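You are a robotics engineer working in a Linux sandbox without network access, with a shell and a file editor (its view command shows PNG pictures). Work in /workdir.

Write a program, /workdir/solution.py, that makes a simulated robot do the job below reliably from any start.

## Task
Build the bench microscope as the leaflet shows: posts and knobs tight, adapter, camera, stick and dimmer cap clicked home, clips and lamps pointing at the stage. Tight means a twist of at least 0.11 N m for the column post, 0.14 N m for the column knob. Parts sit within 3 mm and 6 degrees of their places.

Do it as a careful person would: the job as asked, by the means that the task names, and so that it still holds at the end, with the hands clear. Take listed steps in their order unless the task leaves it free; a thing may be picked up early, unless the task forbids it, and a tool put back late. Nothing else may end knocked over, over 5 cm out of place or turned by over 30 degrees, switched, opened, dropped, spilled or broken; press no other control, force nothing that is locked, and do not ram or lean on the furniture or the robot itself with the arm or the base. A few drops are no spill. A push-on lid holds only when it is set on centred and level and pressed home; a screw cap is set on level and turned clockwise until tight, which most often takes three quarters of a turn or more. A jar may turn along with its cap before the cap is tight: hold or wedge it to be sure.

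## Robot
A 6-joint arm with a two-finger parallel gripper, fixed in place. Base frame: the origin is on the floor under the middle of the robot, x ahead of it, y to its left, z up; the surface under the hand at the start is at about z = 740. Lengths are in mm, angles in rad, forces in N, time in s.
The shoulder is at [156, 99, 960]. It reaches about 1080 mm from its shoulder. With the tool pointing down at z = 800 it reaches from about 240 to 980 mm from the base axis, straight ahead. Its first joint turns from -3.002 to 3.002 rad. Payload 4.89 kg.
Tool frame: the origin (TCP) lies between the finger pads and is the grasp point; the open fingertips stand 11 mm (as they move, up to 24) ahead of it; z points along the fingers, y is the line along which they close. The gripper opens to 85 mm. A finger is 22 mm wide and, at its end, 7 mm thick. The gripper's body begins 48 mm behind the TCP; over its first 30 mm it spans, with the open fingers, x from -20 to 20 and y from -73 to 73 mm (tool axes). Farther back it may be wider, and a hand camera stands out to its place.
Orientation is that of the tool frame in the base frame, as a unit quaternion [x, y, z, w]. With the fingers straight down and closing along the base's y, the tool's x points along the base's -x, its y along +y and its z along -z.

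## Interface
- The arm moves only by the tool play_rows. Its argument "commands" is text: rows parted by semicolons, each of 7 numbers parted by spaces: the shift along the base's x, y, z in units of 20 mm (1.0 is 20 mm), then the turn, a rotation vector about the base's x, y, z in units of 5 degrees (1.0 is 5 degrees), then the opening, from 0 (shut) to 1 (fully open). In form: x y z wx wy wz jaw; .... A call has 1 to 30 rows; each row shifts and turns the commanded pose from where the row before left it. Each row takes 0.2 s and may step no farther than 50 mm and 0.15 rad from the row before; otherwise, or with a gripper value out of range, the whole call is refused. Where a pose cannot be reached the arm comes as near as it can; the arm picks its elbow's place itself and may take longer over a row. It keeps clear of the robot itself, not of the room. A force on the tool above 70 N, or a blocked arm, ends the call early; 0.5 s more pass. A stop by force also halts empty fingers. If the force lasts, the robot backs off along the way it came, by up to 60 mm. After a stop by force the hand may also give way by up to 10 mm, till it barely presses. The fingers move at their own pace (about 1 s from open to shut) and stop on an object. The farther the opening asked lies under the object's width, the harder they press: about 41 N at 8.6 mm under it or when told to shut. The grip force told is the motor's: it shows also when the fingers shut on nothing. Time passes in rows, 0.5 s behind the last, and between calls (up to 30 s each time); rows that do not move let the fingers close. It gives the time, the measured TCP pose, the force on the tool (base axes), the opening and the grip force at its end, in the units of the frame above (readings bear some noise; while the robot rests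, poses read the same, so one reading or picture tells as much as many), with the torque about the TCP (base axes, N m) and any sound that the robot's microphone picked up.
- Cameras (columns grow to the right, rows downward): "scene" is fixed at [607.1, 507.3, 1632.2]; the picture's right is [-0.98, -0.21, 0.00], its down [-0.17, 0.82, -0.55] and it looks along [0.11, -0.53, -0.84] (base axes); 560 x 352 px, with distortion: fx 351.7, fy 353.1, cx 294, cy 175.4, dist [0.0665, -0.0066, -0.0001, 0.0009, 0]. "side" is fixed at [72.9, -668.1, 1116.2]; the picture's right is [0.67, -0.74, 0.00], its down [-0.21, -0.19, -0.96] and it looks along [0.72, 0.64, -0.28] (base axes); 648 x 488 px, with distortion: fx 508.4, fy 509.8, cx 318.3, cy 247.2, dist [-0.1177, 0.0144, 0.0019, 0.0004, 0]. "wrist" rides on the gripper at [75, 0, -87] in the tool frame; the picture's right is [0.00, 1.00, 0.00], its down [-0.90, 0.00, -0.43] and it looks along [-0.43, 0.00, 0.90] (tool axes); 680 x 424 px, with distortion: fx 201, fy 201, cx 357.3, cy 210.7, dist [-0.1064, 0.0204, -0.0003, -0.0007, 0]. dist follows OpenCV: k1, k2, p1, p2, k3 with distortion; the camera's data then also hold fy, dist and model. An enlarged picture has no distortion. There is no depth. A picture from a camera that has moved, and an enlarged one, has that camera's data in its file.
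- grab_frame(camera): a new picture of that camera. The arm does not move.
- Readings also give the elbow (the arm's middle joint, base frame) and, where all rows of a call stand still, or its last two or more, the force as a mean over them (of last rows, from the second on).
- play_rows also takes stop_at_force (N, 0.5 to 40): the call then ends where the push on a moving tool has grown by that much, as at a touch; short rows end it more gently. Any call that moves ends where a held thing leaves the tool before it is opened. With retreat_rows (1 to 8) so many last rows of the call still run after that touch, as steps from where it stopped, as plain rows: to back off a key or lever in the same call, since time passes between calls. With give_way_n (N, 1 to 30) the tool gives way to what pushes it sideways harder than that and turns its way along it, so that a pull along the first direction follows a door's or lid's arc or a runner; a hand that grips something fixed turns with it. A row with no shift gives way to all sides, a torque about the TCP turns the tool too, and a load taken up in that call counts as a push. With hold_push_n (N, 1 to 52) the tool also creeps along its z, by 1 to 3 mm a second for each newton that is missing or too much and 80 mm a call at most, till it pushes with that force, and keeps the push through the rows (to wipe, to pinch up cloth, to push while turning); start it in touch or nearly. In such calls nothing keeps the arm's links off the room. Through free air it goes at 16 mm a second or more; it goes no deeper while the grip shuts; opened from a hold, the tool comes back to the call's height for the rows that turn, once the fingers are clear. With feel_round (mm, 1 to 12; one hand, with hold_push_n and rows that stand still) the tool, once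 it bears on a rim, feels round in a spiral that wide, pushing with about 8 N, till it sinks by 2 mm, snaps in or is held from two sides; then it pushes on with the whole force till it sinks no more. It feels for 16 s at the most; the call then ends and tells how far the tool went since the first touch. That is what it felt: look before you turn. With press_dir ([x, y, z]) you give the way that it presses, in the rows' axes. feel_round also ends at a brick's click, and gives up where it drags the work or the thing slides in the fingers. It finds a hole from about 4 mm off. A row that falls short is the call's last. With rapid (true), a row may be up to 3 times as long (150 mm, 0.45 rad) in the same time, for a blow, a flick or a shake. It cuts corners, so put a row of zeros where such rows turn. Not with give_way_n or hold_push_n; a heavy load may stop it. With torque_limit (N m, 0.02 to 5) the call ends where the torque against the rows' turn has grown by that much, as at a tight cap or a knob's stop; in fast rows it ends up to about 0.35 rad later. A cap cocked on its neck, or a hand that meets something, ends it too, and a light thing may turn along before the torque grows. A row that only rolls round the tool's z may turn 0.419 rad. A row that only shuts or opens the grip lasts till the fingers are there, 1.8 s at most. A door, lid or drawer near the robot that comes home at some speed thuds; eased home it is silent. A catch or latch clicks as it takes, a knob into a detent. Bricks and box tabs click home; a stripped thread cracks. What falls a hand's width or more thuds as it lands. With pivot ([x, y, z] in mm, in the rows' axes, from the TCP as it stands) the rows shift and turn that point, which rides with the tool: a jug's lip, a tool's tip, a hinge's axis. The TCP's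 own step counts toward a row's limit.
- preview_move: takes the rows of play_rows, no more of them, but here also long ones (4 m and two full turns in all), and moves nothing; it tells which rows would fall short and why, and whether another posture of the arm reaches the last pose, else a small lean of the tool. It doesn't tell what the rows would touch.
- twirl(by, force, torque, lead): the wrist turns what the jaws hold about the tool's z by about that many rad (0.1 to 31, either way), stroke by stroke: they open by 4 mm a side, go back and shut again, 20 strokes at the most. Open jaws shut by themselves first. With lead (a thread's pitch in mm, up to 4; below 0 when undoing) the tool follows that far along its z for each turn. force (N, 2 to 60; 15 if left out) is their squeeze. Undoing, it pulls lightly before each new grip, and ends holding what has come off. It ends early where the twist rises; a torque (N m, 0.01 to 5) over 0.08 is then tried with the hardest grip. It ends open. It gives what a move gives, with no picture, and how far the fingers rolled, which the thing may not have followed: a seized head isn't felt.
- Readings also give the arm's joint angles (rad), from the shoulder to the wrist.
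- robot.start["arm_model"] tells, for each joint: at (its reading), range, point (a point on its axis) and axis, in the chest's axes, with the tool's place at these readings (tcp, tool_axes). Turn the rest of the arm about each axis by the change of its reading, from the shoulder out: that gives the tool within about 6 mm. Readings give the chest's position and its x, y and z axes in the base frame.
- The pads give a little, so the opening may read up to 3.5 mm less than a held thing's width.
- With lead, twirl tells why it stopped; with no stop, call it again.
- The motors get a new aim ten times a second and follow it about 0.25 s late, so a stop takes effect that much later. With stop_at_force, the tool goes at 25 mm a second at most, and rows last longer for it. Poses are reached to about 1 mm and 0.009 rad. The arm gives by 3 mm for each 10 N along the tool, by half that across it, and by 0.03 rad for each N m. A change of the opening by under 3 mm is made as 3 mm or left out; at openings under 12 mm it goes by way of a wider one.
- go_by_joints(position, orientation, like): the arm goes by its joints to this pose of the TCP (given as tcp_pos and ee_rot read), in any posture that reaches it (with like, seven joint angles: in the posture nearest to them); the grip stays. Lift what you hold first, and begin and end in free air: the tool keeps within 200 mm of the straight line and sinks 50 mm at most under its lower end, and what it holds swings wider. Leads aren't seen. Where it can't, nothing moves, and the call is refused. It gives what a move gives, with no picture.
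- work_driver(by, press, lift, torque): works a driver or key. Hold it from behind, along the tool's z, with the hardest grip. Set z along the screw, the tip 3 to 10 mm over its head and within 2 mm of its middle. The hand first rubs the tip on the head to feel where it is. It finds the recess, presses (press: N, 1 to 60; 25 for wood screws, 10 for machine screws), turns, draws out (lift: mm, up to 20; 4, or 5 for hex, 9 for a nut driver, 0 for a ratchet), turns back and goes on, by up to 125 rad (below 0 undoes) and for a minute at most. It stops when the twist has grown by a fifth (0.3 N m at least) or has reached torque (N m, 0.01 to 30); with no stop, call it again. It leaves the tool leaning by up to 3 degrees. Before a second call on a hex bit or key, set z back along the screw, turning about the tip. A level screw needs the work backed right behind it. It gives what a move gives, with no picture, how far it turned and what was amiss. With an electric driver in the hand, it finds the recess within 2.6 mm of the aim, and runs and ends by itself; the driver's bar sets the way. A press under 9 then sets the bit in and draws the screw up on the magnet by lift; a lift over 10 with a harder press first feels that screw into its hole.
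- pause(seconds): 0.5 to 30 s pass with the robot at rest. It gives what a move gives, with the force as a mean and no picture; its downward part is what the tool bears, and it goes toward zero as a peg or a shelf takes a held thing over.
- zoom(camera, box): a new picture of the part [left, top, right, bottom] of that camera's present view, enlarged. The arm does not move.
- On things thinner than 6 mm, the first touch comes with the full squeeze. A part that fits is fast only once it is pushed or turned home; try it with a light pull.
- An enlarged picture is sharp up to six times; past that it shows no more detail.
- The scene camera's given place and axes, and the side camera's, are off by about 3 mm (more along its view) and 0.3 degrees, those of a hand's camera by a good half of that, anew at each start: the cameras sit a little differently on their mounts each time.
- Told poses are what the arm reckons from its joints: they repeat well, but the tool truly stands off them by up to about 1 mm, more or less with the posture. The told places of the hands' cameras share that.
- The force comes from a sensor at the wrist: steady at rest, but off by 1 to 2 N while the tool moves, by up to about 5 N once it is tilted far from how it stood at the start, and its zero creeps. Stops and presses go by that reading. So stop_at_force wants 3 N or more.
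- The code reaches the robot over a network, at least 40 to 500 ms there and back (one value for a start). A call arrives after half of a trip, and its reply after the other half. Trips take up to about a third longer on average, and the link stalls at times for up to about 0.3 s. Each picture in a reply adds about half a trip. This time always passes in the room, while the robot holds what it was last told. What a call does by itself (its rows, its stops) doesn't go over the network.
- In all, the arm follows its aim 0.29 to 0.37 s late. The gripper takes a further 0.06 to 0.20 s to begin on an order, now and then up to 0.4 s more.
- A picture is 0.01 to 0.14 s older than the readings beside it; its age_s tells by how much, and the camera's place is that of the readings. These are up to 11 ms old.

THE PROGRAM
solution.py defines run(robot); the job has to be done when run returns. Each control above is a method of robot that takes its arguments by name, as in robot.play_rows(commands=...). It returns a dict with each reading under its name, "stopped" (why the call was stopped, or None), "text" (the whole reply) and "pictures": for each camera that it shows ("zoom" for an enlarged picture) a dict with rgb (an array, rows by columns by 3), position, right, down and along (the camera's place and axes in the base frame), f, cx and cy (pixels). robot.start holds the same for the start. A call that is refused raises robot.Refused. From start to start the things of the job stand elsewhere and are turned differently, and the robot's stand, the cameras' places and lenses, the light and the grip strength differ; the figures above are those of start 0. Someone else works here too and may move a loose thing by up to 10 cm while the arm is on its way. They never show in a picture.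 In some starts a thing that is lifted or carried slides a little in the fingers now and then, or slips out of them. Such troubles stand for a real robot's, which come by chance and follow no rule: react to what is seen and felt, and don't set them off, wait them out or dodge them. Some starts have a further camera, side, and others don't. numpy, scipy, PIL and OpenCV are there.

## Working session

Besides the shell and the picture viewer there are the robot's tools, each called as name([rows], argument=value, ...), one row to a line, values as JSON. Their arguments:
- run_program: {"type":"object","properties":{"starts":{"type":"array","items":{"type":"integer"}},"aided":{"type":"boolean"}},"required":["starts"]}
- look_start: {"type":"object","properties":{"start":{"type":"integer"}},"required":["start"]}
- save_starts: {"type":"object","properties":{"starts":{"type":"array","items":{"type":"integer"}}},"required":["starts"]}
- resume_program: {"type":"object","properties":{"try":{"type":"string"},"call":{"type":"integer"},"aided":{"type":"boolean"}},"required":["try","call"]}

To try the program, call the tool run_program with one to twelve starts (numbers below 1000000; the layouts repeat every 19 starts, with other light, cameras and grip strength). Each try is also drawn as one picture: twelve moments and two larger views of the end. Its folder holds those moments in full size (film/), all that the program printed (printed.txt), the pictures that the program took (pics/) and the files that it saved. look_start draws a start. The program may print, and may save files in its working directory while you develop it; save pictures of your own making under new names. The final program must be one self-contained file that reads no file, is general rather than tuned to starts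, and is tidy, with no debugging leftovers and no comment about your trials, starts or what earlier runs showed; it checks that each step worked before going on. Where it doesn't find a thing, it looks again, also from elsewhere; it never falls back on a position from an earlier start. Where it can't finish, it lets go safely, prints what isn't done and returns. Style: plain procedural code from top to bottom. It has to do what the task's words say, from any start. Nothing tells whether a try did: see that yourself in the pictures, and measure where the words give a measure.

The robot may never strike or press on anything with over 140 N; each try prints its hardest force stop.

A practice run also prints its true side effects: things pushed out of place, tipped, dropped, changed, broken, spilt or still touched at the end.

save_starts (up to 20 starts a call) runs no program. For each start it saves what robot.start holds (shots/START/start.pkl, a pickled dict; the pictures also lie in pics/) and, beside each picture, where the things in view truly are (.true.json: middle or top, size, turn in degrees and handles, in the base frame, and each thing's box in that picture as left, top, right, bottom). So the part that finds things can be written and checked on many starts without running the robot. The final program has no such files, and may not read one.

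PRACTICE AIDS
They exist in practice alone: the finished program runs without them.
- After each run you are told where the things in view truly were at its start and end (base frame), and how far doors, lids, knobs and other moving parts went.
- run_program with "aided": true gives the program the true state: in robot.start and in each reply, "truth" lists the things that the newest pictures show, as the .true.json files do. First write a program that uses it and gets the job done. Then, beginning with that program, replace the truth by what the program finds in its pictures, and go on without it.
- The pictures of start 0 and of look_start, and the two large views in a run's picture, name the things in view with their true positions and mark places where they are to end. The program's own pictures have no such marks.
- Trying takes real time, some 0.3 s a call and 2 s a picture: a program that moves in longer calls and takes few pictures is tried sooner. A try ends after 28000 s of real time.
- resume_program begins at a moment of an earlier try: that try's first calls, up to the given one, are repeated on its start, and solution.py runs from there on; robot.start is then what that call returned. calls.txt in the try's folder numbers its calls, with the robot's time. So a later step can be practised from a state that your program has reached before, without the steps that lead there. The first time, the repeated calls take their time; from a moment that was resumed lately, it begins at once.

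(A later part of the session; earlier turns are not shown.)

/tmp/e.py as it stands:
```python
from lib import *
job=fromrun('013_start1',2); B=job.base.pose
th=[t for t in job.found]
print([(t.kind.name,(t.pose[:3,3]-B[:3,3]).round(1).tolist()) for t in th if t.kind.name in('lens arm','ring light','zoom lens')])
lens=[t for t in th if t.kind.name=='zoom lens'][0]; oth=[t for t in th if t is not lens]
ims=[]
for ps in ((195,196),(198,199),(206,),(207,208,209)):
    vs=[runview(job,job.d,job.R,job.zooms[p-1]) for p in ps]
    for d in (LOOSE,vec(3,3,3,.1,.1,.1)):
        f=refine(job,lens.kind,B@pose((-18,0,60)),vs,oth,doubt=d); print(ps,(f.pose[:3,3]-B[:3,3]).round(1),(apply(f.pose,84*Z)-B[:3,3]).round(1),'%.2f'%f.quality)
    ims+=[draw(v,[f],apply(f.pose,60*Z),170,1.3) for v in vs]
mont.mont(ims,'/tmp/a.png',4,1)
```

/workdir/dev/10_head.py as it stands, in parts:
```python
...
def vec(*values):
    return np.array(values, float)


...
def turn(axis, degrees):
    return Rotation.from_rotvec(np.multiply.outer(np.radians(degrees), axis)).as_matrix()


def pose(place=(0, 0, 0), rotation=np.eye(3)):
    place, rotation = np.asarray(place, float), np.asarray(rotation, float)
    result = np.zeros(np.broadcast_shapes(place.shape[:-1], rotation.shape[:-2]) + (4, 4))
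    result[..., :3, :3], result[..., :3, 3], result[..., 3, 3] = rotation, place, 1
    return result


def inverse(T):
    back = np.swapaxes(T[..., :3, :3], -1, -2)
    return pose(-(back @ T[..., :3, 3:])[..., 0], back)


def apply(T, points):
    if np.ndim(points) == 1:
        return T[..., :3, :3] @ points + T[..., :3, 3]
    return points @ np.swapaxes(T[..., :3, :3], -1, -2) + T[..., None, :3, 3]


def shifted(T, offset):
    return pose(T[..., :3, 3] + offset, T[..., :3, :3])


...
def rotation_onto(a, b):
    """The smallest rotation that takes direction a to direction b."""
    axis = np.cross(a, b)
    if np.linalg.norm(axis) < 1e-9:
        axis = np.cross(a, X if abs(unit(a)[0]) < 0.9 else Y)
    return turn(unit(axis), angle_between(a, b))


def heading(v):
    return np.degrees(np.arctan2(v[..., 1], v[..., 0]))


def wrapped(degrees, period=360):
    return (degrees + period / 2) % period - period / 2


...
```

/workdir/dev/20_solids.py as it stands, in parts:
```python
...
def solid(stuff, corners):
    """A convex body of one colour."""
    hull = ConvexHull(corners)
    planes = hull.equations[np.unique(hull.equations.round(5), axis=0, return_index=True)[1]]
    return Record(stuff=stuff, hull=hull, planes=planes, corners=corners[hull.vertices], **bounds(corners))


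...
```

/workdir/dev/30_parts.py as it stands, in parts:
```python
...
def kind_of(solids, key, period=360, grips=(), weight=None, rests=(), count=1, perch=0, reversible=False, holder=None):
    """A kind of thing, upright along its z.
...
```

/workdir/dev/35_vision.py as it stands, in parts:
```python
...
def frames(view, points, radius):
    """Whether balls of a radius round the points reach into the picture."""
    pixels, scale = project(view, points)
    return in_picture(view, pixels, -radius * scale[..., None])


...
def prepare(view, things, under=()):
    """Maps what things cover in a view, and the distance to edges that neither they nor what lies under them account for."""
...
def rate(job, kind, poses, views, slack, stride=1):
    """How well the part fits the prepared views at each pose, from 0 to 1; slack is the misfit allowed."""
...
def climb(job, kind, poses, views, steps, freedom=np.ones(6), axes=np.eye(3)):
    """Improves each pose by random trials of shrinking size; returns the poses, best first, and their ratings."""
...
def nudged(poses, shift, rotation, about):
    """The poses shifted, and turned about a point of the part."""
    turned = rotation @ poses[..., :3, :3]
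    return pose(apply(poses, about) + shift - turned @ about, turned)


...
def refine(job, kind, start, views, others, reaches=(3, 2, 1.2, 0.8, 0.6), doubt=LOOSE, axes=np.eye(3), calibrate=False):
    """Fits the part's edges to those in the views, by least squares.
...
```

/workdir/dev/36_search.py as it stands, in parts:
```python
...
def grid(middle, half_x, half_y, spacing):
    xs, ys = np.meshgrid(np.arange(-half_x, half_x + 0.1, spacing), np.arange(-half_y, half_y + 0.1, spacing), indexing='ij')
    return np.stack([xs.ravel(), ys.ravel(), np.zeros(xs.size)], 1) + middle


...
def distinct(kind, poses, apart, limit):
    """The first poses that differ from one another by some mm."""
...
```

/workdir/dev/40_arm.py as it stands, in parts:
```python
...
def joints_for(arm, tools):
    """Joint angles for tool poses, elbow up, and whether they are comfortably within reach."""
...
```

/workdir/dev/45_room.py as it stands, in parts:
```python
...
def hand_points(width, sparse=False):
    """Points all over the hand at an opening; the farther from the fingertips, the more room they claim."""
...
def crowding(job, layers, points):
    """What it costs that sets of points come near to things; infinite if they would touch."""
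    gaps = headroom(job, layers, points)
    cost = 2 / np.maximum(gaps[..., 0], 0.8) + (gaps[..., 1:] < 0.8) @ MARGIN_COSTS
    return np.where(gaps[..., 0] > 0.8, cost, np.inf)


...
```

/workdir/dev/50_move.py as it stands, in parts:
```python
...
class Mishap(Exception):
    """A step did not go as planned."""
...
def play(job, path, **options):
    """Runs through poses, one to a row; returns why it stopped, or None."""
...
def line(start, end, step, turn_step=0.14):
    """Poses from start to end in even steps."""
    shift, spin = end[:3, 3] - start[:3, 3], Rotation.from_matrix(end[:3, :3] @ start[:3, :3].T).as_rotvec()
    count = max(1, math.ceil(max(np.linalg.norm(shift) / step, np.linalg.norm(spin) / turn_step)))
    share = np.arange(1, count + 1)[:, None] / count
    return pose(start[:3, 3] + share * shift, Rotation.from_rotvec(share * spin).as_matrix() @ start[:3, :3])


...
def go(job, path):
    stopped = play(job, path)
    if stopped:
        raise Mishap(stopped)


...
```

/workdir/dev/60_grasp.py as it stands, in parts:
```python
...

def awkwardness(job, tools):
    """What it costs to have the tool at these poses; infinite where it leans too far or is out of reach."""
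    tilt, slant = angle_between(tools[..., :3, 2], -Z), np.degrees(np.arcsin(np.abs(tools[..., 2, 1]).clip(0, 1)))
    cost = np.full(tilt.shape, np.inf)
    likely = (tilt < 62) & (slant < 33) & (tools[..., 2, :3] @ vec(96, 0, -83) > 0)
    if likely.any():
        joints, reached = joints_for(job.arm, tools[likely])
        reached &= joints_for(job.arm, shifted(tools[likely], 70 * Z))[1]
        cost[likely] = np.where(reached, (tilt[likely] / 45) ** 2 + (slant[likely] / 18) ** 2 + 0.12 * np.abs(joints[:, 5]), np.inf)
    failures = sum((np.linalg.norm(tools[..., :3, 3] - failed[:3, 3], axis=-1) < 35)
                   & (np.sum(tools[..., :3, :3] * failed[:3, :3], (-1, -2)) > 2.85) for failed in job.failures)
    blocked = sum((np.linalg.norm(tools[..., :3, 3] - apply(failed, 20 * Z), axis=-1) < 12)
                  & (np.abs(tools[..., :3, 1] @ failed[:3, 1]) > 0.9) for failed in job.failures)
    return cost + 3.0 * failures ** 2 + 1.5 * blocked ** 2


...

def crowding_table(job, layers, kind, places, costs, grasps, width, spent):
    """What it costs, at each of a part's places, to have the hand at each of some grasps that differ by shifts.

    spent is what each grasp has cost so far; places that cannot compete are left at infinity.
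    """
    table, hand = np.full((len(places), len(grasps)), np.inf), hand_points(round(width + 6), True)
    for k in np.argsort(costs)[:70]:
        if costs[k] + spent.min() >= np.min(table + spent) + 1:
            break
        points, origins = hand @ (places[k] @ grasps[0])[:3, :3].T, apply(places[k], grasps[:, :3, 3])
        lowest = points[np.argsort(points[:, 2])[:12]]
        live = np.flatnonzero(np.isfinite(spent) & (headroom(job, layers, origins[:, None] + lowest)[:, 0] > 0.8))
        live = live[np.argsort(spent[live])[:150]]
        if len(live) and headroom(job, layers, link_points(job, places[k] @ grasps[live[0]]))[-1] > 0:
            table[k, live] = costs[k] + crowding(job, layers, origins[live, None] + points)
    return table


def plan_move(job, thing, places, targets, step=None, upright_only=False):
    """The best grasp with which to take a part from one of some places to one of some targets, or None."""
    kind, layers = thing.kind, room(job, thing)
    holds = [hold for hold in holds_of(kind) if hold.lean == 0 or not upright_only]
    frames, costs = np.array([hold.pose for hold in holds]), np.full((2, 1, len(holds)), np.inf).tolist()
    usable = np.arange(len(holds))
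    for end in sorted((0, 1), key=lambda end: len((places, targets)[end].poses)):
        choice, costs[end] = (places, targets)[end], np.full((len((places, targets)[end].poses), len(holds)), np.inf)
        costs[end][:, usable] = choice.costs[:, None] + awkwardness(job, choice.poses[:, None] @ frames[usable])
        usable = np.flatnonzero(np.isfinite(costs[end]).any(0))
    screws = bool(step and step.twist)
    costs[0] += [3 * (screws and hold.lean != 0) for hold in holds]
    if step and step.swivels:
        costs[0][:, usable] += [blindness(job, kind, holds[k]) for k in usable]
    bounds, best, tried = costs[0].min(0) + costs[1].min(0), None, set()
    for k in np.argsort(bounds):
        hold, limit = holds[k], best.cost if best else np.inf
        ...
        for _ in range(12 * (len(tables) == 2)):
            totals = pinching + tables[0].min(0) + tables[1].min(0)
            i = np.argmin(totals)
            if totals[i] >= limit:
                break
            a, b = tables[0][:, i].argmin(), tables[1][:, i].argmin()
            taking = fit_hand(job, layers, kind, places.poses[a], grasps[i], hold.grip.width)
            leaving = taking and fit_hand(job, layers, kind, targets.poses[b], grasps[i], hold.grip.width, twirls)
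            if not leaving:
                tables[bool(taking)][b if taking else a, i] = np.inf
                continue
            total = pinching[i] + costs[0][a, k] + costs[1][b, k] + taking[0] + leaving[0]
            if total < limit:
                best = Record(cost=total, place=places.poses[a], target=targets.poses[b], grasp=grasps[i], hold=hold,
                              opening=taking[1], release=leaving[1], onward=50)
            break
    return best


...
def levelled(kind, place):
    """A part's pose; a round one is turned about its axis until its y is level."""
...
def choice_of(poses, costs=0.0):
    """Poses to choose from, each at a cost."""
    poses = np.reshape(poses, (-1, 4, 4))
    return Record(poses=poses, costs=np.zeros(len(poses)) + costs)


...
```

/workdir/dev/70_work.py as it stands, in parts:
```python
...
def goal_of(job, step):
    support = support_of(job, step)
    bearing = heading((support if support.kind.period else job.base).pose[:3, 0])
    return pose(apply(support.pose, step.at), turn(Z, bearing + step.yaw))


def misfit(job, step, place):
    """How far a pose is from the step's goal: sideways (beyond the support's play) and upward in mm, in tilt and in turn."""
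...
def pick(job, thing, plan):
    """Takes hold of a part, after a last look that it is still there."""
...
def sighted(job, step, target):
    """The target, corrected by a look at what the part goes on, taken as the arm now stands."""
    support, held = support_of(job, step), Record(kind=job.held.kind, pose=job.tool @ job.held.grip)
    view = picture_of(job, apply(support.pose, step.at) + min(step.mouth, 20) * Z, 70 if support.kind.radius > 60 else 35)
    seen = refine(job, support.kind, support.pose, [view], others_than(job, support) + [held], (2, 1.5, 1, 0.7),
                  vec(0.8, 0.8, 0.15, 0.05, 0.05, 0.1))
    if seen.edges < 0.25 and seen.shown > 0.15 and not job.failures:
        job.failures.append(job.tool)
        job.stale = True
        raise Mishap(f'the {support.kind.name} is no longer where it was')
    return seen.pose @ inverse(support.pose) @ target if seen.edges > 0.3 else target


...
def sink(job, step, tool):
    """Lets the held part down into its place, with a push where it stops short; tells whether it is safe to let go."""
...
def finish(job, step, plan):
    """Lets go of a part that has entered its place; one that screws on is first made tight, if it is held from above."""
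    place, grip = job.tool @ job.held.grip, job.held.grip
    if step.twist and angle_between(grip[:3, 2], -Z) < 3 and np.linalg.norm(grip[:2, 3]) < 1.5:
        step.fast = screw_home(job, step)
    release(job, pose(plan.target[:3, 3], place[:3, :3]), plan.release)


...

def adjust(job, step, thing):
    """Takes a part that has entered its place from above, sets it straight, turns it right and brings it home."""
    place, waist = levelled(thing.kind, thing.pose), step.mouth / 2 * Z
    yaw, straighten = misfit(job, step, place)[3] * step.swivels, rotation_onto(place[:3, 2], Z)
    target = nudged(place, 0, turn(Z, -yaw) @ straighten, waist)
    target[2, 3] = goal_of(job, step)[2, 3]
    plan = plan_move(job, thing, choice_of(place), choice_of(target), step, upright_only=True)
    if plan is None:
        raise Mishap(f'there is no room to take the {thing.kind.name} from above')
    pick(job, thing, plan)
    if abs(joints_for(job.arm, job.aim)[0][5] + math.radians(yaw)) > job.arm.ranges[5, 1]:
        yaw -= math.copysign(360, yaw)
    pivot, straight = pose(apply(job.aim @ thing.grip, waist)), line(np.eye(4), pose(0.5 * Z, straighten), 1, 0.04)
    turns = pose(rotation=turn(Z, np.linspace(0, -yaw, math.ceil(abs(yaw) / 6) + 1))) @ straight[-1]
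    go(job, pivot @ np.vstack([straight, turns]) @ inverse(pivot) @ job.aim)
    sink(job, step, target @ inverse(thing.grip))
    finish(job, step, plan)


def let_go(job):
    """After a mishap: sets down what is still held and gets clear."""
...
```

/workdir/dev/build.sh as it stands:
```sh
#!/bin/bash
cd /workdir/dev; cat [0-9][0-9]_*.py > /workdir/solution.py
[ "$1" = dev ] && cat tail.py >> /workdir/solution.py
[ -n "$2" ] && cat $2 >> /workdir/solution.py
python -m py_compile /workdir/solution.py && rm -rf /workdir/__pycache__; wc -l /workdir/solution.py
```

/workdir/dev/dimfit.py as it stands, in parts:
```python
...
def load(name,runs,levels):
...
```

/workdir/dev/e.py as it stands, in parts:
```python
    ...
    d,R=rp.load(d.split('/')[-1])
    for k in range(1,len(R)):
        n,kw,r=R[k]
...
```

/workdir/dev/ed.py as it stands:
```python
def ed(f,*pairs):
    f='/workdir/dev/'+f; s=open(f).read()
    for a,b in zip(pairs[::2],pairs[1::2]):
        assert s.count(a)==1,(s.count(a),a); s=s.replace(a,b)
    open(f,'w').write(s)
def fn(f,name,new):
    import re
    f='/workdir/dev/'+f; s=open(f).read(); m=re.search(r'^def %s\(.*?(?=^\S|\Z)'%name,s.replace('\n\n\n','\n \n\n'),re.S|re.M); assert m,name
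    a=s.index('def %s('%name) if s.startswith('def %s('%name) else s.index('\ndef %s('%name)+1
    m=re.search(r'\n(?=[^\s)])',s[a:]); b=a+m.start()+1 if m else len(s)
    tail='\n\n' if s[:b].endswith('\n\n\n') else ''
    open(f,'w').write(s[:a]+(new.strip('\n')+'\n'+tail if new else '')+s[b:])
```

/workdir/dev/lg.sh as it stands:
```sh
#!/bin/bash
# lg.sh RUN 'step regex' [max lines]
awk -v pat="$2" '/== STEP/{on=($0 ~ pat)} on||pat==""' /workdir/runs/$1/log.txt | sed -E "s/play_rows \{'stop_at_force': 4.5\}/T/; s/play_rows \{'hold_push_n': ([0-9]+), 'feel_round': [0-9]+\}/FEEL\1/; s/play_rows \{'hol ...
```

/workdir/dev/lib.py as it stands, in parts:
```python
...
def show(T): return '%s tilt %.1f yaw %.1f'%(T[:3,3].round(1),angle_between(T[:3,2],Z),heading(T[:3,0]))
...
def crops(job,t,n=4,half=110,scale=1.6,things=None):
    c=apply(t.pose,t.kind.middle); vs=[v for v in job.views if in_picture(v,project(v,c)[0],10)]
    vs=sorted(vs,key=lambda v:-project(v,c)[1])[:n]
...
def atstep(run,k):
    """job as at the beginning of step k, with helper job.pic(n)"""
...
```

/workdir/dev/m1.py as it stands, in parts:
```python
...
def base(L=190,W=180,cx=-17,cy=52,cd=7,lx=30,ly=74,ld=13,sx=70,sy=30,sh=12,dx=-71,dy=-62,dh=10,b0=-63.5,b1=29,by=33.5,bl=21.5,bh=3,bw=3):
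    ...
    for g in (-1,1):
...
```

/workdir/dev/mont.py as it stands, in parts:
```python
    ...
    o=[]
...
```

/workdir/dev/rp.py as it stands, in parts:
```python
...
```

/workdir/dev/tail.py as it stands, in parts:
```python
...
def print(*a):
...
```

```bash
cd /workdir/dev; export OMP_NUM_THREADS=1 OPENBLAS_NUM_THREADS=1; sed -i 's/for k in range(1,len(R)):/for k in range(2,len(R)-1):/' e.py; python e.py; grep -E "sighted e0.[0-4]" ../runs/019*/log.txt ../runs/020*/log.txt | cut -c1-100
```

```text
48 92 rot 0 [0.1, 0.3, 0.2] [-0.04, 0.01, 0.0] 31.8
48 213 rot 61 [-0.6, 0.2, 0.8] [-0.02, 0.02, 0.05] 12.9
48 245 rot -130 [0.2, 0.7, -0.2] [-0.04, 0.07, 0.0] 12.9
48 272 rot -75 [0.0, 0.3, -1.4] [-0.04, -0.02, 0.01] 15.7
48 345 rot -105 [0.2, 0.4, -0.8] [-0.04, 0.01, -0.02] 25.9
48 382 rot 30 [0.6, -0.2, -0.4] [0.05, 0.09, -0.03] 25.2
48 427 rot 0 [0.4, 0.1, -0.3] [0.01, 0.03, 0.0] 28.3
48 478 rot -6 [0.0, -1.5, -0.3] [0.16, 0.04, -0.1] 17.8
48 503 rot 106 [6.1, -9.6, 3.2] [1.51, -1.53, -1.51] 17.8
48 508 rot 0 [0.7, -10.6, 8.7] [1.55, -1.72, -1.59] 17.5
48 509 rot 0 [-13.6, -16.2, 7.0] [0.95, -1.17, -1.11] 28.3
48 752 rot 14 [0.6, 0.6, -1.9] [-0.11, 0.12, -0.03] 31.8
49 94 rot 0 [0.7, -0.4, 0.6] [0.05, 0.11, 0.0] 31.6
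49 189 rot 0 [0.0, 1.3, -1.4] [-0.17, 0.09, 0.1] 23.2
49 251 rot 0 [-0.5, 3.2, -1.5] [-0.38, 0.08, 0.26] 23.6
49 419 rot -105 [1.2, 0.4, 1.9] [-0.15, 0.16, 0.07] 26.0
49 535 rot 162 [-0.8, 0.4, -0.6] [-0.06, -0.1, 0.04] 18.0
49 569 rot 0 [0.9, 0.4, -0.8] [-0.08, 0.2, 0.0] 32.0
49 605 rot -15 [0.8, 0.1, 1.5] [0.0, 0.13, 0.0] 28.0
49 639 rot -45 [0.5, -0.9, 1.9] [0.17, 0.18, 0.04] 27.6
49 648 rot 0 [1.1, -2.0, 2.6] [0.31, 0.25, 0.06] 38.4
49 663 rot 0 [-3.1, 0.0, 1.0] [0.08, -0.01, 0.02] 27.6
49 696 rot 30 [0.7, 0.4, 1.4] [-0.05, 0.08, 0.0] 56.0
49 731 rot 15 [0.3, 0.0, -0.7] [0.01, 0.03, 0.01] 41.6
49 743 rot 0 [0.5, -0.3, 1.5] [0.05, 0.06, 0.0] 51.6
49 783 rot 0 [0.9, -0.6, 2.2] [0.09, 0.14, 0.01] 44.0
49 823 rot 0 [0.7, -0.8, 6.7] [0.05, -0.26, 0.0] 50.0
49 824 rot 0 [-0.3, -0.6, 1.0] [0.09, -0.04, 0.0] 60.0
49 907 rot 0 [0.4, -0.7, 1.0] [0.11, 0.05, 0.0] 26.8
50 94 rot 0 [0.0, 0.1, 0.3] [0.0, 0.0, 0.04] 32.8
50 208 rot 0 [-0.2, -1.5, -2.2] [0.14, 0.21, -0.19] 22.9
50 278 rot 85 [-0.2, -1.6, -3.1] [0.13, 0.31, -0.2] 12.8
50 303 rot 5 [0.3, 0.3, -0.4] [-0.01, 0.04, 0.01] 12.8
50 330 rot -90 [0.8, 0.1, -1.6] [0.01, 0.14, 0.02] 16.1
50 511 rot -17 [0.3, -0.3, -1.2] [0.02, 0.09, 0.01] 17.6
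50 546 rot 0 [0.2, 0.2, -2.9] [-0.03, 0.12, 0.0] 31.9
50 582 rot -75 [0.6, -0.3, -0.7] [0.05, 0.12, -0.03] 27.9
50 617 rot -30 [0.8, 0.6, -0.9] [-0.07, 0.13, -0.03] 27.9
50 626 rot 0 [0.5, 0.7, -0.2] [-0.06, 0.09, -0.04] 38.5
50 641 rot 0 [0.0, -0.1, 0.1] [0.02, 0.08, -0.04] 27.5
50 711 rot 0 [0.0, -1.0, -2.4] [0.15, 0.03, -0.02] 42.0
50 760 rot 0 [0.1, -0.9, -0.2] [0.14, 0.05, 0.0] 44.0
50 799 rot 0 [-0.8, -0.2, 4.3] [0.08, 0.01, -0.02] 49.9
50 802 rot 0 [-1.6, -0.4, 6.7] [0.14, -0.08, 0.01] 49.9
50 803 rot 0 [-0.4, -0.2, -0.3] [0.04, -0.04, -0.01] 60.1
50 858 rot 0 [-0.1, -0.7, -0.4] [0.07, -0.03, -0.02] 12.1
50 905 rot 0 [-0.7, -0.7, 7.1] [0.14, 0.02, -0.01] 7.9
50 906 rot 0 [-0.1, -0.7, -0.2] [0.11, 0.02, -0.02] 17.6
51 92 rot 0 [0.2, 0.5, 0.4] [-0.11, 0.03, 0.01] 31.9
51 150 rot -111 [-0.8, -1.6, 0.0] [-0.02, -0.04, -0.02] 6.0
51 179 rot -51 [0.7, 0.0, -0.9] [-0.12, 0.07, -0.02] 12.8
51 190 rot 0 [0.6, 0.4, -0.5] [-0.17, 0.09, -0.06] 23.2
51 322 rot 15 [0.5, 0.1, -0.6] [-0.03, 0.11, -0.01] 25.9
51 418 rot -74 [0.3, 0.2, 0.0] [-0.04, 0.06, 0.0] 16.1
51 420 rot 0 [0.3, 0.4, -0.3] [-0.07, 0.06, 0.0] 25.9
51 446 rot -122 [0.2, 0.6, -0.1] [-0.06, 0.06, 0.0] 17.6
51 481 rot -0 [0.3, 0.0, -2.4] [-0.02, 0.12, 0.0] 31.9
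51 517 rot -30 [0.5, 0.2, -0.3] [-0.03, 0.08, 0.02] 28.1
51 606 rot 0 [0.6, -0.7, -0.3] [0.08, 0.1, 0.01] 28.1
51 720 rot 0 [0.0, 0.0, 5.5] [0.03, 0.06, 0.02] 34.0
51 723 rot 0 [0.3, 0.2, -0.4] [-0.03, 0.05, 0.01] 44.9
51 776 rot 0 [0.2, 0.2, 0.0] [-0.02, 0.03, 0.02] 60.0
51 831 rot 0 [-0.4, 0.0, -0.2] [-0.02, -0.04, 0.01] 12.0
51 876 rot 0 [-0.5, 0.0, 5.0] [0.03, 0.01, 0.02] 7.9
51 879 rot 0 [-0.3, -0.2, 5.7] [0.07, 0.01, 0.0] 7.9
51 880 rot 0 [0.0, -0.5, -0.4] [0.07, 0.02, 0.0] 17.6
52 92 rot 0 [0.1, 0.5, -0.2] [-0.07, 0.02, 0.03] 32.5
52 246 rot 21 [-0.2, 1.5, -0.2] [-0.19, -0.03, 0.09] 12.9
52 284 rot -75 [-0.4, 1.0, -1.4] [-0.12, -0.06, 0.02] 16.1
52 356 rot -30 [-0.2, 1.9, -0.2] [-0.27, -0.02, 0.03] 25.2
52 453 rot -6 [-0.1, 1.1, 0.3] [-0.03, 0.04, 0.02] 17.8
52 480 rot 129 [0.1, 0.3, 0.1] [-0.05, 0.01, 0.02] 17.5
52 490 rot 0 [-0.4, 0.4, 1.0] [-0.07, -0.1, 0.02] 17.5
52 522 rot -179 [-0.4, 0.5, -2.4] [-0.1, -0.01, 0.02] 31.8
52 558 rot -45 [-0.3, 0.3, -0.2] [-0.06, -0.05, 0.01] 27.6
52 594 rot -15 [-0.9, -0.1, 0.3] [0.03, -0.09, 0.07] 28.0
52 603 rot 0 [-0.9, -0.5, 0.7] [0.08, -0.1, 0.08] 38.5
52 618 rot 0 [-1.6, -1.2, 1.0] [-0.04, -0.08, 0.03] 28.0
52 650 rot 59 [-0.6, -0.7, 0.5] [0.09, -0.12, 0.03] 56.0
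52 685 rot 15 [-0.8, -0.6, -0.9] [0.07, -0.15, 0.02] 42.0
52 736 rot 0 [-1.2, -1.2, 11.1] [0.04, -0.09, -0.02] 33.2
52 737 rot 0 [-1.2, -0.3, 1.1] [0.03, -0.18, 0.01] 44.4
52 775 rot 0 [-1.2, -0.2, 6.2] [0.0, -0.25, 0.03] 50.0
52 778 rot 0 [-0.2, -1.1, 7.6] [-0.03, -0.34, 0.01] 50.0
52 779 rot 0 [-0.8, 0.0, 1.1] [-0.01, -0.13, 0.03] 59.8
52 861 rot 0 [-1.4, -0.2, 6.0] [0.04, -0.16, 0.02] 16.8
52 864 rot 0 [-1.9, 0.2, 7.3] [0.0, -0.17, 0.03] 16.8
52 865 rot 0 [-0.9, -0.1, 0.5] [0.01, -0.15, 0.03] 26.9
52 888 rot 0 [-1.3, 0.2, 1.5] [0.0, -0.18, 0.03] 11.9
53 92 rot 0 [0.1, 0.4, -0.1] [-0.07, 0.04, 0.0] 32.4
53 213 rot -159 [3.1, -1.6, 2.3] [0.31, 0.53, -0.11] 12.8
53 238 rot -135 [0.2, -0.1, -0.9] [0.01, 0.05, 0.0] 12.8
53 265 rot -75 [0.4, 0.1, -1.7] [-0.01, 0.07, 0.0] 15.6
53 337 rot -15 [0.9, -0.1, -0.9] [0.01, 0.15, -0.01] 25.6
53 406 rot -60 [0.3, -0.8, -0.5] [0.12, 0.04, 0.0] 25.2
53 477 rot 154 [0.6, 0.2, -0.6] [-0.05, 0.09, -0.02] 17.6
53 512 rot 0 [0.6, 0.5, -2.7] [-0.09, 0.15, -0.02] 32.0
53 548 rot -0 [0.0, 0.4, -0.7] [-0.08, 0.02, -0.02] 27.2
53 590 rot -45 [1.0, -0.3, 0.8] [0.06, 0.23, -0.02] 27.6
53 599 rot 0 [1.3, -0.9, 1.1] [0.14, 0.24, -0.01] 38.4
53 614 rot 0 [6.3, -0.5, -0.5] [0.23, 0.0, 0.02] 27.6
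53 680 rot -181 [-0.5, 1.1, -2.5] [-0.19, -0.07, -0.01] 31.2
53 720 rot 0 [-0.1, 3.7, -1.6] [-0.34, 0.13, 0.3] 52.4
53 759 rot 0 [-0.2, 0.4, 7.2] [-0.07, 0.07, -0.03] 33.6
53 762 rot 0 [1.5, 1.0, 8.7] [-0.04, 0.08, -0.01] 33.6
53 763 rot 0 [0.2, -0.1, -0.2] [-0.01, 0.04, -0.01] 43.6
53 820 rot 0 [0.8, 0.5, 8.5] [-0.06, -0.09, 0.0] 50.0
53 821 rot 0 [0.6, 0.3, -0.3] [-0.06, 0.1, 0.0] 60.0
53 916 rot 0 [0.6, 0.5, 3.7] [-0.09, 0.07, -0.02] 16.8
53 919 rot 0 [-0.1, 0.4, 5.2] [-0.02, -0.04, -0.02] 16.8
53 920 rot 0 [0.2, 0.1, -0.3] [-0.03, 0.08, -0.02] 26.8
54 92 rot 0 [-0.1, -0.2, 0.4] [0.02, -0.01, -0.01] 31.6
54 218 rot -79 [-0.8, 1.9, -0.1] [-0.23, -0.11, 0.14] 12.9
54 493 rot -65 [0.4, 0.2, 0.4] [-0.02, 0.07, 0.0] 17.7
54 528 rot 0 [0.8, -0.4, -2.1] [0.02, 0.19, 0.0] 32.0
54 564 rot -15 [0.2, -0.2, 0.5] [0.01, 0.0, 0.0] 27.5
54 640 rot 30 [-0.2, -0.4, 0.0] [0.02, -0.05, 0.0] 57.5
54 675 rot -0 [0.1, -0.9, -1.2] [0.11, 0.01, -0.01] 41.5
54 725 rot 0 [-0.1, -0.1, 1.2] [-0.02, -0.01, 0.01] 43.5
54 763 rot 0 [-0.9, -1.1, 4.6] [0.11, -0.13, 0.0] 50.0
54 766 rot 0 [0.7, -1.4, 4.4] [-0.11, -0.14, -0.04] 50.0
54 767 rot 0 [0.2, -0.1, 1.0] [-0.01, 0.03, -0.02] 59.8
54 925 rot 0 [0.5, -0.4, 0.5] [0.03, 0.07, 0.02] 26.9
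55 89 rot 0 [0.0, -0.2, 0.6] [0.03, -0.01, 0.02] 32.6
55 208 rot -8 [0.0, 0.1, 0.3] [0.01, 0.03, -0.03] 12.9
55 244 rot -90 [-0.2, 0.3, -1.1] [-0.02, -0.02, 0.03] 15.9
55 401 rot 0 [0.4, 0.2, 0.6] [-0.06, 0.04, 0.06] 28.5
55 426 rot 106 [-1.0, 0.1, -0.5] [-0.01, -0.12, 0.05] 18.1
55 461 rot 0 [-0.1, 0.1, -2.5] [-0.02, 0.03, 0.02] 31.8
55 497 rot -30 [-0.6, -0.1, 0.1] [0.02, -0.1, 0.01] 28.1
55 532 rot 26 [-0.2, -0.5, -0.4] [0.08, -0.07, 0.1] 27.8
55 584 rot 0 [-0.2, 1.5, 0.2] [0.1, -0.15, 0.03] 27.8
55 664 rot 15 [-0.4, -0.6, -2.3] [0.11, -0.08, 0.01] 41.4
55 715 rot 0 [-0.3, -0.6, -0.5] [0.11, -0.07, 0.04] 45.5
55 753 rot 0 [-0.7, -0.3, -0.7] [0.06, -0.11, 0.02] 59.9
55 794 rot 0 [-0.3, -0.1, -0.4] [0.02, -0.06, 0.04] 21.8
55 836 rot 0 [-0.3, -0.5, -0.7] [0.09, -0.06, 0.02] 17.8
56 92 rot 0 [-0.2, 0.9, 0.2] [-0.11, -0.03, 0.02] 31.9
56 177 rot 51 [0.3, 0.4, -0.1] [0.0, -0.01, -0.02] 12.7
56 243 rot -50 [-0.7, 1.5, -0.6] [-0.22, 0.0, 0.12] 12.7
56 279 rot -90 [0.5, 0.3, -0.8] [0.0, 0.08, 0.02] 15.6
56 352 rot 15 [0.3, 0.8, -0.2] [-0.13, 0.07, 0.01] 26.0
56 501 rot 0 [0.2, 1.2, -3.0] [-0.19, 0.1, 0.0] 31.9
56 537 rot -30 [-0.8, 0.5, -0.8] [-0.08, -0.08, 0.02] 27.6
56 573 rot -105 [0.3, 1.7, -1.4] [-0.21, 0.15, 0.07] 27.9
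56 598 rot 0 [-0.2, 0.7, -0.2] [-0.07, 0.1, 0.03] 27.6
56 650 rot 0 [-0.7, 0.8, -0.4] [-0.12, -0.08, 0.01] 68.0
56 675 rot 15 [0.2, 0.1, -2.5] [0.0, 0.02, 0.0] 41.6
56 724 rot 0 [0.8, 0.5, 2.8] [-0.06, 0.02, 0.02] 33.6
56 727 rot 0 [0.4, 1.2, 5.1] [-0.14, 0.08, 0.01] 33.6
56 728 rot 0 [0.3, 1.0, -0.2] [-0.15, 0.05, -0.01] 44.5
56 767 rot 0 [-0.7, 1.2, 4.7] [-0.15, -0.17, 0.01] 50.0
56 770 rot 0 [1.3, -0.1, 6.5] [-0.13, -0.23, -0.02] 50.0
56 771 rot 0 [0.0, 0.7, 0.0] [-0.11, 0.01, 0.01] 60.0
56 812 rot 0 [0.7, -1.8, 1.8] [-0.18, -0.14, -0.01] 12.0
56 813 rot 0 [-0.2, 0.3, -0.3] [-0.05, -0.01, 0.02] 21.7
56 854 rot 0 [-1.1, 0.3, 4.9] [-0.06, -0.06, 0.01] 8.0
56 857 rot 0 [-1.7, -0.3, 6.6] [-0.16, -0.08, 0.01] 8.0
56 858 rot 0 [-0.3, 0.3, -0.6] [-0.04, -0.04, 0.01] 17.7
57 92 rot 0 [-0.4, -0.3, 1.0] [0.05, -0.07, 0.02] 32.5
57 150 rot -2 [0.5, 0.9, -0.4] [-0.09, 0.04, -0.01] 12.9
57 160 rot 0 [-0.3, 0.5, 0.0] [-0.05, -0.03, 0.0] 12.9
57 161 rot 0 [-0.2, 0.2, 0.3] [-0.02, -0.01, 0.03] 23.4
57 186 rot -38 [0.1, 0.7, -0.3] [-0.05, 0.02, -0.04] 12.9
57 196 rot 0 [-0.9, 0.5, -0.1] [-0.03, -0.1, 0.04] 23.1
57 211 rot -134 [-2.1, -3.1, -0.1] [-0.02, 0.1, 0.03] 12.9
57 473 rot -79 [-2.0, -1.5, -0.4] [-0.18, -0.03, 0.02] 17.5
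57 475 rot 0 [-0.4, 0.6, -0.1] [-0.06, -0.1, 0.02] 28.3
57 500 rot 0 [-0.1, 0.1, -2.9] [-0.02, 0.0, 0.02] 31.8
57 536 rot -15 [-0.3, 0.5, -0.8] [-0.07, -0.07, 0.05] 27.6
57 572 rot -30 [-0.6, 0.5, -1.3] [-0.08, -0.13, 0.02] 28.0
57 597 rot 0 [-0.4, -0.9, 0.4] [-0.01, -0.03, 0.02] 27.6
57 629 rot 30 [0.5, 0.0, -1.1] [0.01, 0.05, 0.05] 56.0
57 664 rot 135 [-0.1, -0.6, -1.8] [0.09, -0.08, 0.02] 31.1
57 742 rot 0 [0.7, 0.1, 8.5] [-0.15, -0.12, 0.01] 33.6
57 743 rot 0 [0.1, -0.2, -0.8] [0.04, 0.0, 0.04] 44.4
57 798 rot 0 [-0.1, 0.1, 4.0] [0.01, -0.09, 0.05] 50.0
57 801 rot 0 [0.1, -0.1, 5.5] [-0.12, -0.25, 0.04] 50.0
57 802 rot 0 [0.1, 0.7, -1.2] [-0.1, -0.01, 0.05] 59.8
57 884 rot 0 [0.0, 0.2, 3.7] [0.03, 0.02, 0.03] 16.8
57 885 rot 0 [0.5, -0.1, -1.1] [0.02, 0.05, 0.03] 26.9
0.09105310583164372
('(79.9 59.7 -12.3 t179.6 y-118)', np.float64(0.1522015963499047), np.float64(0.32159169173377705)) 2.6659457683563232
('(55.7 99.8 7.0 t169.8 y-26)', np.float64(0.17936196315557199), np.float64(0.2534893049462161)) 5.179275989532471
(55.5 99.8 0.0 t0.0 y-27) 0.18290101295741162
(58.4 99.2 -0.0 t0.0 y64) 0.1965802267607986
(55.1 99.8 0.0 t0.0 y153) 0.23189060028950714
(58.6 98.9 -0.0 t0.0 y-116) 0.22204686144058927
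../runs/019_start42/log.txt:1310 c720 p197 sighted e0.16 s0.10 [0. 0. 0.]
../runs/019_start42/log.txt:1387 c775 p209 sighted e0.49 s0.21 [ 0.3  0.7 -0. ]
../runs/019_start43/log.txt:1367 c593 p175 sighted e0.12 s0.15 [0. 0. 0.]
../runs/019_start44/log.txt:1706 c815 p248 sighted e0.06 s0.21 [0. 0. 0.]
../runs/019_start45/log.txt:1620 c813 p214 sighted e0.00 s0.00 [0. 0. 0.]
../runs/019_start46/log.txt: 935 c416 p115 sighted e0.00 s0.00 [0. 0. 0.]
```

```bash
cd /workdir/dev; export OMP_NUM_THREADS=1 OPENBLAS_NUM_THREADS=1; cp [0-9]*.py bak/; cat > e.py <<'EOF'
from ed import *
fn('55_look.py','follow_base','''
def follow_base(job):
    """If the sweep's pictures show that the base plate has been moved, moves all that is built on it along."""
    built, old = [job.base] + [step.part for step in job.steps if step.done], job.base.pose
    stays = refine(job, job.base.kind, old, job.views, built[1:], (1, 0.8), vec(0.5, 0.5, 0.01, 0.01, 0.01, 0.3))
    if stays.edges > 0.45:
        return
    whole = kind_of([solid(body.stuff, apply(inverse(old) @ thing.pose, body.corners)) for thing in built for body in thing.kind.solids], 0)
    for view in job.views:
        prepare(view, [])
    poses = pose(grid(old[:3, 3], 150, 150, 10)[:, None], turn(Z, np.arange(0, 360, 8))).reshape(-1, 4, 4)
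    poses = distinct(whole, poses[np.argsort(-rate(job, whole, poses, job.views, 8))[:3000]], 25, 40)
    poses = climb(job, whole, poses, job.views, (6, 4, 3, 2, 1.5), vec(1, 1, 0, 0, 0, 1))[0][:4]
    fit = max((refine(job, job.base.kind, place, job.views, [], (4, 3, 2, 1.2, 0.8), vec(10, 10, 0.01, 0.01, 0.01, 10))
               for place in poses), key=lambda fit: fit.edges)
    if fit.edges > stays.edges + 0.1:
        for thing in built:
            thing.pose = fit.pose @ inverse(old) @ thing.pose
''')
EOF
python e.py; cat > e.py <<'EOF'
from lib import *
ims=[]
for n in (2,5,7):
  if not os.path.exists('/workdir/runs/020_start48/stock%d.pkl'%n): continue
  job=atstep('020_start48',9); s=pickle.load(open(job.d+'/stock%d.pkl'%n,'rb'))
  job.views=[job.pic(n) for n in range(s['pics']-s['views']+1,s['pics']+1)]
  old=job.base.pose.copy(); t0=time.time(); follow_base(job); print(n,show(job.base.pose),old[:3,3],time.time()-t0, refine(job, job.base.kind, job.base.pose, job.views, [], (1,0.8)).edges)
  ims.append(np.hstack(crops(job,job.base,3,170,things=[job.base]+[st.part for st in job.steps if st.done])))
cv2.imwrite('/tmp/a.png',np.vstack(ims))
EOF
python e.py
```

```text
2 [769.3   3.9 767. ] tilt 0.0 yaw 62.5 [721.19368815 -72.08727772 766.98545016] 2.578195810317993 0.5378141109106188
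5 [702.1  18.3 767. ] tilt 0.0 yaw 49.4 [721.19368815 -72.08727772 766.98545016] 2.7602641582489014 0.44515757805139755
7 [701.   18.9 767. ] tilt 0.0 yaw 40.3 [721.19368815 -72.08727772 766.98545016] 2.3934097290039062 0.37698569870501747
```

View /tmp/a.png

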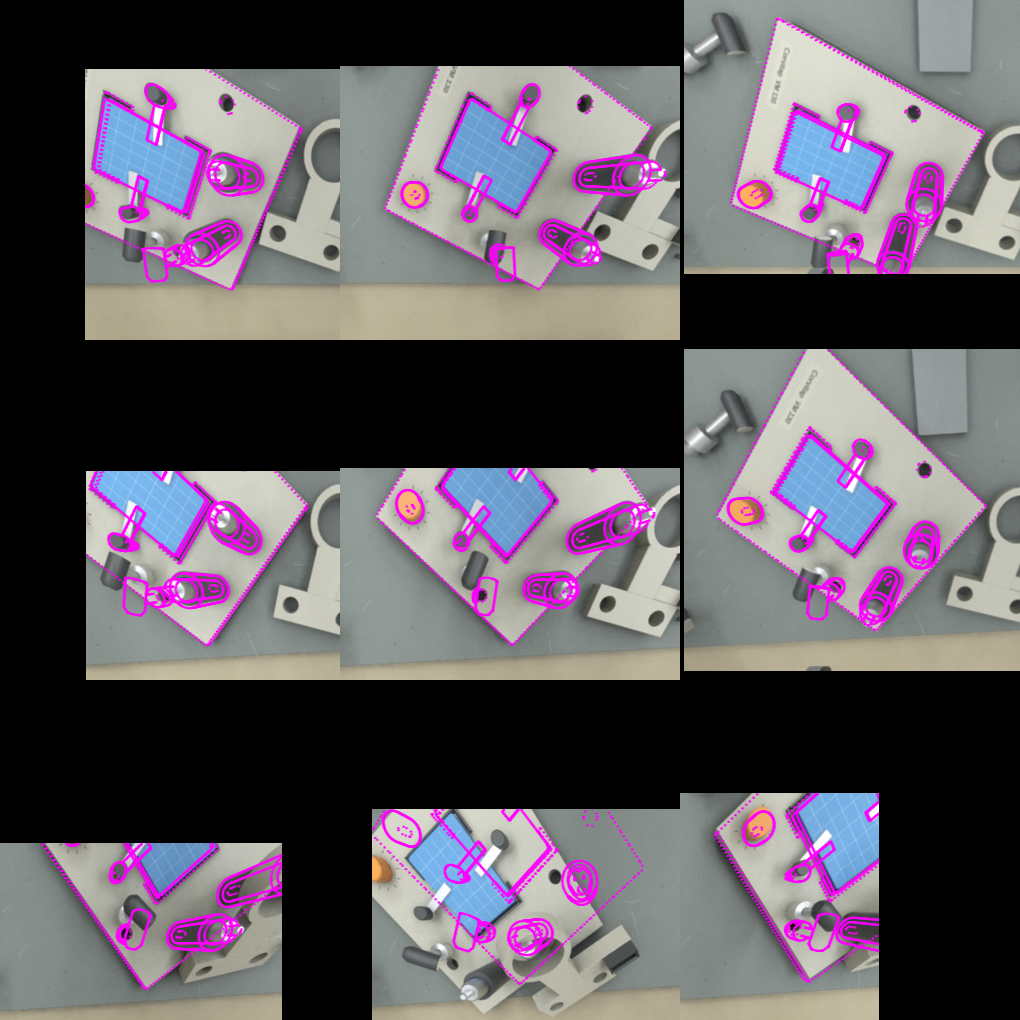

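```bash
cd /workdir/dev; export OMP_NUM_THREADS=1 OPENBLAS_NUM_THREADS=1; ./lg.sh 020_start48 'STEP 8 ' 14 150; tail -n +169 ../runs/020_start48/log.txt | cut -c1-140 | head -30;  cat > e.py <<'EOF'
from lib import *
d,R=rp.load('020_start48'); job=atstep('020_start48',7); B=job.base.pose[:3,3]
for k in range(510,len(R)):
    n,kw,r=R[k]
    if n!='zoom' and (np.linalg.norm(r['ft_force'])>4 or r.get('heard')): print(k,(np.array(r['tcp_pos'])-B).round(),r['ft_force'],r.get('heard'))
EOF
python e.py | head -20
```

```text
c399 p113 == STEP 8 side lamp cpu 83 real 1292 mem 330
c405 p116 inspect True 0.63 (201.0 -183.8 -25.3 t0 y82) moved 0.3 
c405 p116 plan 1.0s cost 7.1 w18 lean 345 open 28/28 tilt 15/15 at [-5.4 1.4 44.6] to (30.1 -74.0 -11.0 t0 y123)
c413 p117 picked w 17.5 last look q0.66 s1.00 [ 0. 0.2 -0. ] err [0.4 0. 0.7]
c416 p118 grip ok w 17.5 0.62 0.56 0.58 0.53 0.51 [-0.2 -0.9 -0.1] [-0.1 -0.5 0.6]
c420 p119 grip ok w 17.5 0.68 0.69 0.64 0.65 0.53 [-0. 0.3 0.1] [0.5 0. 0.7]
c421 p120 sighted e0.79 s0.39 [ 0.2 0. -0. ]
c424 p120 T [ 31.9 -79. 44. ] F [0.5, 0.1, -1.1] w 17.5
c425 p120 PUSH9 [ 31.8 -79. 34.1] F [-2.2, 1.2, 10.8] w 17.5
c426 p120 sink True off [ 0.2 0.3 -0.3] F [0.6 0. 0. ]
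c433 p122 inspect True 0.77 (30.5 -73.8 -11.8 t1 y122) moved 1.2 misfit 0.4 -0.8 1.3 -0.7
1548 c757 p256 PRINT lens arm: the base is no longer where it was; trying again
1552 c760 p257 grip ok w 31.8 0.74 0.68 0.76 0.76 0.52 [ 0.1 -0.1 -0. ] [-0.1  0.3  0. ]
1558 c762 p257     play_rows {'stop_at_force': 4.5} [ 69.4 174.8 106.1] F [0.6, 0.2, -2.4] w 31.8 stopped in row 9: TOUCH; the commanded pos
1560 c763 p257     play_rows {'stop_at_force': 4.5} [ 69.5 175.2  95.7] F [0.6, 0.2, -2.4] w 31.8 stopped in row 5: TOUCH; the commanded pos
1636 c817 p282 STOCK cpu 19 cap:0.81 plate:0.91 clip:0.73 clip:0.74 post:0.64 post:0.66 tube:0.87 tube:0.87 lamp:0.77 camera:0.55 monitor:0.
1730 c865 p306 STOCK cpu 17 cap:0.81 plate:0.91 clip:0.73 clip:0.74 post:0.64 post:0.66 tube:0.87 tube:0.87 lamp:0.77 camera:0.54 monitor:0.
1820 c913 p330 STOCK cpu 17 cap:0.81 plate:0.91 clip:0.73 clip:0.74 post:0.64 post:0.66 tube:0.87 tube:0.87 lamp:0.77 camera:0.55 light:0.58
1912 c963 p355 STOCK cpu 13 cap:0.81 plate:0.91 clip:0.73 clip:0.74 post:0.64 post:0.66 tube:0.87 tube:0.87 lamp:0.77 camera:0.53 monitor:0.
1928 c964 p355 PRINT Not done: side lamp, lens arm, column knob, column knob, ring light, zoom lens, adapter, camera, monitor, stick
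1928 c964 p355 END cpu 244
```

```bash
cd /workdir/dev; export OMP_NUM_THREADS=1 OPENBLAS_NUM_THREADS=1; cat > e.py <<'EOF'
from ed import *
ed('60_grasp.py',
'''def awkwardness(job, tools):
    """What it costs to have the tool at these poses; infinite where it leans too far or is out of reach."""
''','''def awkwardness(job, tools, lift=70):
    """What it costs to have the tool at these poses; infinite where it leans too far or cannot reach them from a height."""
''',
'shifted(tools[likely], 70 * Z)','shifted(tools[likely], lift * Z)',
'''awkwardness(job, choice.poses[:, None] @ frames[usable])''','''awkwardness(job, choice.poses[:, None] @ frames[usable], lifts[end])''',
'''    usable = np.arange(len(holds))
''','''    usable, lifts = np.arange(len(holds)), (70, 70 + (step.mouth if step else 0))
''',
'''def crowding_table(''','''def swivel_angles(job, tool, yaw):
    """Steps by which the hand turns through an angle about the vertical, the way round that the wrist allows."""
    if abs(joints_for(job.arm, tool)[0][5] - math.radians(yaw)) > job.arm.ranges[5, 1]:
        yaw -= math.copysign(360, yaw)
    return np.linspace(0, yaw, math.ceil(abs(yaw) / 6) + 1)


def swivel_cost(job, layers, place, target, grasp, width):
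    """What it costs to turn a part where it stands; infinite if the hand would brush something on the way."""
    angles = swivel_angles(job, place @ grasp, wrapped(heading(target[:3, 0]) - heading(place[:3, 0])))
    return crowding(job, layers, apply(place @ pose(rotation=turn(Z, angles)) @ grasp, hand_points(round(width)))).max()


def crowding_table(''',
'''def plan_move(job, thing, places, targets, step=None, upright_only=False):''','''def plan_move(job, thing, places, targets, step=None, in_place=False):''',
'''if hold.lean == 0 or not upright_only]''','''if hold.lean == 0 or not in_place]''',
'''            if not leaving:
                tables[bool(taking)][b if taking else a, i] = np.inf
                continue
            total = pinching[i] + costs[0][a, k] + costs[1][b, k] + taking[0] + leaving[0]
''','''            turning = in_place and swivel_cost(job, layers, places.poses[a], targets.poses[b], grasps[i], hold.grip.width)
            if not leaving or turning == np.inf:
                tables[bool(taking)][b if taking else a, i] = np.inf
                continue
            total = pinching[i] + costs[0][a, k] + costs[1][b, k] + taking[0] + leaving[0] + turning
''')
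fn('70_work.py','adjust','''
def adjust(job, step, thing):
    """Takes a part that has entered its place from above, sets it straight, turns it right and brings it home."""
    place, waist = levelled(thing.kind, thing.pose), step.mouth / 2 * Z
    yaw, straighten = -misfit(job, step, place)[3] * step.swivels, rotation_onto(place[:3, 2], Z)
    target = nudged(place, 0, turn(Z, yaw) @ straighten, waist)
    target[2, 3] = goal_of(job, step)[2, 3]
    plan = plan_move(job, thing, choice_of(place), choice_of(target), step, in_place=True)
    if plan is None:
        raise Mishap(f'there is no room to take the {thing.kind.name} from above')
    pick(job, thing, plan)
    start, pivot = job.aim, pose(apply(job.aim @ thing.grip, waist))
    go(job, pivot @ line(np.eye(4), pose(0.5 * Z, straighten), 1, 0.04) @ inverse(pivot) @ start)
    path = pivot @ pose(rotation=turn(Z, swivel_angles(job, start, yaw))) @ inverse(pivot) @ job.aim
    if yaw and play(job, path, torque_limit=0.3):
        job.failures.append(start)
        go(job, path[:np.argmax(np.sum(path[:, :3, :3] * job.tool[:3, :3], (1, 2))) + 1][::-1])
    sink(job, step, target @ inverse(thing.grip))
    finish(job, step, plan)
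''')
ed('70_work.py',"if seen.edges < 0.25 and seen.shown > 0.15 and not job.failures:","if seen.edges < 0.25 and seen.shown > 0.15 and len(job.failures) < 2:")
EOF
python e.py; cat > e.py <<'EOF'
from lib import *
def desc(job,r): return r and 'c%.1f w%d l%d o%d/%d g%s'%(r.cost, r.hold.grip.width, r.hold.lean, r.opening, r.release, r.grasp[:3,3].round())
for run,k in (('020_start48',9),('020_start48',8),('020_start49',9),('020_start48',3)):
  job=atstep(run,k); step=job.step; used=[s.part for s in job.steps if s.done]
  th=[t for t in job.things if t.kind is step.kind and t not in used][0]; goal=goal_of(job,step); out=[]
  for yaw in range(-165,180,30):
    th.pose=goal@pose(rotation=turn(Z,yaw)); t0=time.time()
    p=plan_move(job,th,choice_of(th.pose),choice_of(goal),step,True); out.append('%d:%s'%(yaw,p and 'c%.0f w%d'%(p.cost,p.hold.grip.width)))
  print(run,k,' '.join(out),'%.1fs'%(time.time()-t0))
EOF
python e.py
```

```text
020_start48 9 -165:c9 w16 -135:c8 w16 -105:c8 w16 -75:c8 w16 -45:c9 w16 -15:c9 w16 15:c7 w18 45:c7 w18 75:c8 w18 105:c7 w18 135:c8 w16 165:c9 w16 0.1s
020_start48 8 -165:c8 w16 -135:c8 w16 -105:c8 w16 -75:c8 w16 -45:c8 w16 -15:c8 w16 15:c9 w16 45:c10 w16 75:c8 w16 105:c8 w16 135:c8 w16 165:c8 w16 0.2s
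020_start49 9 -165:c11 w16 -135:c8 w16 -105:c8 w16 -75:c8 w16 -45:c11 w16 -15:c9 w16 15:c7 w18 45:c7 w18 75:c8 w18 105:c7 w18 135:c8 w16 165:c9 w16 0.1s
020_start48 3 -165:c4 w13 -135:c5 w13 -105:c5 w13 -75:c5 w13 -45:c5 w13 -15:c4 w13 15:c4 w13 45:c4 w13 75:c4 w13 105:c4 w13 135:c4 w13 165:c4 w13 0.3s
```

```bash
cd /workdir/dev; echo "4200 100" > limits.txt; ./build.sh dev
```

```text
2064 /workdir/solution.py
```

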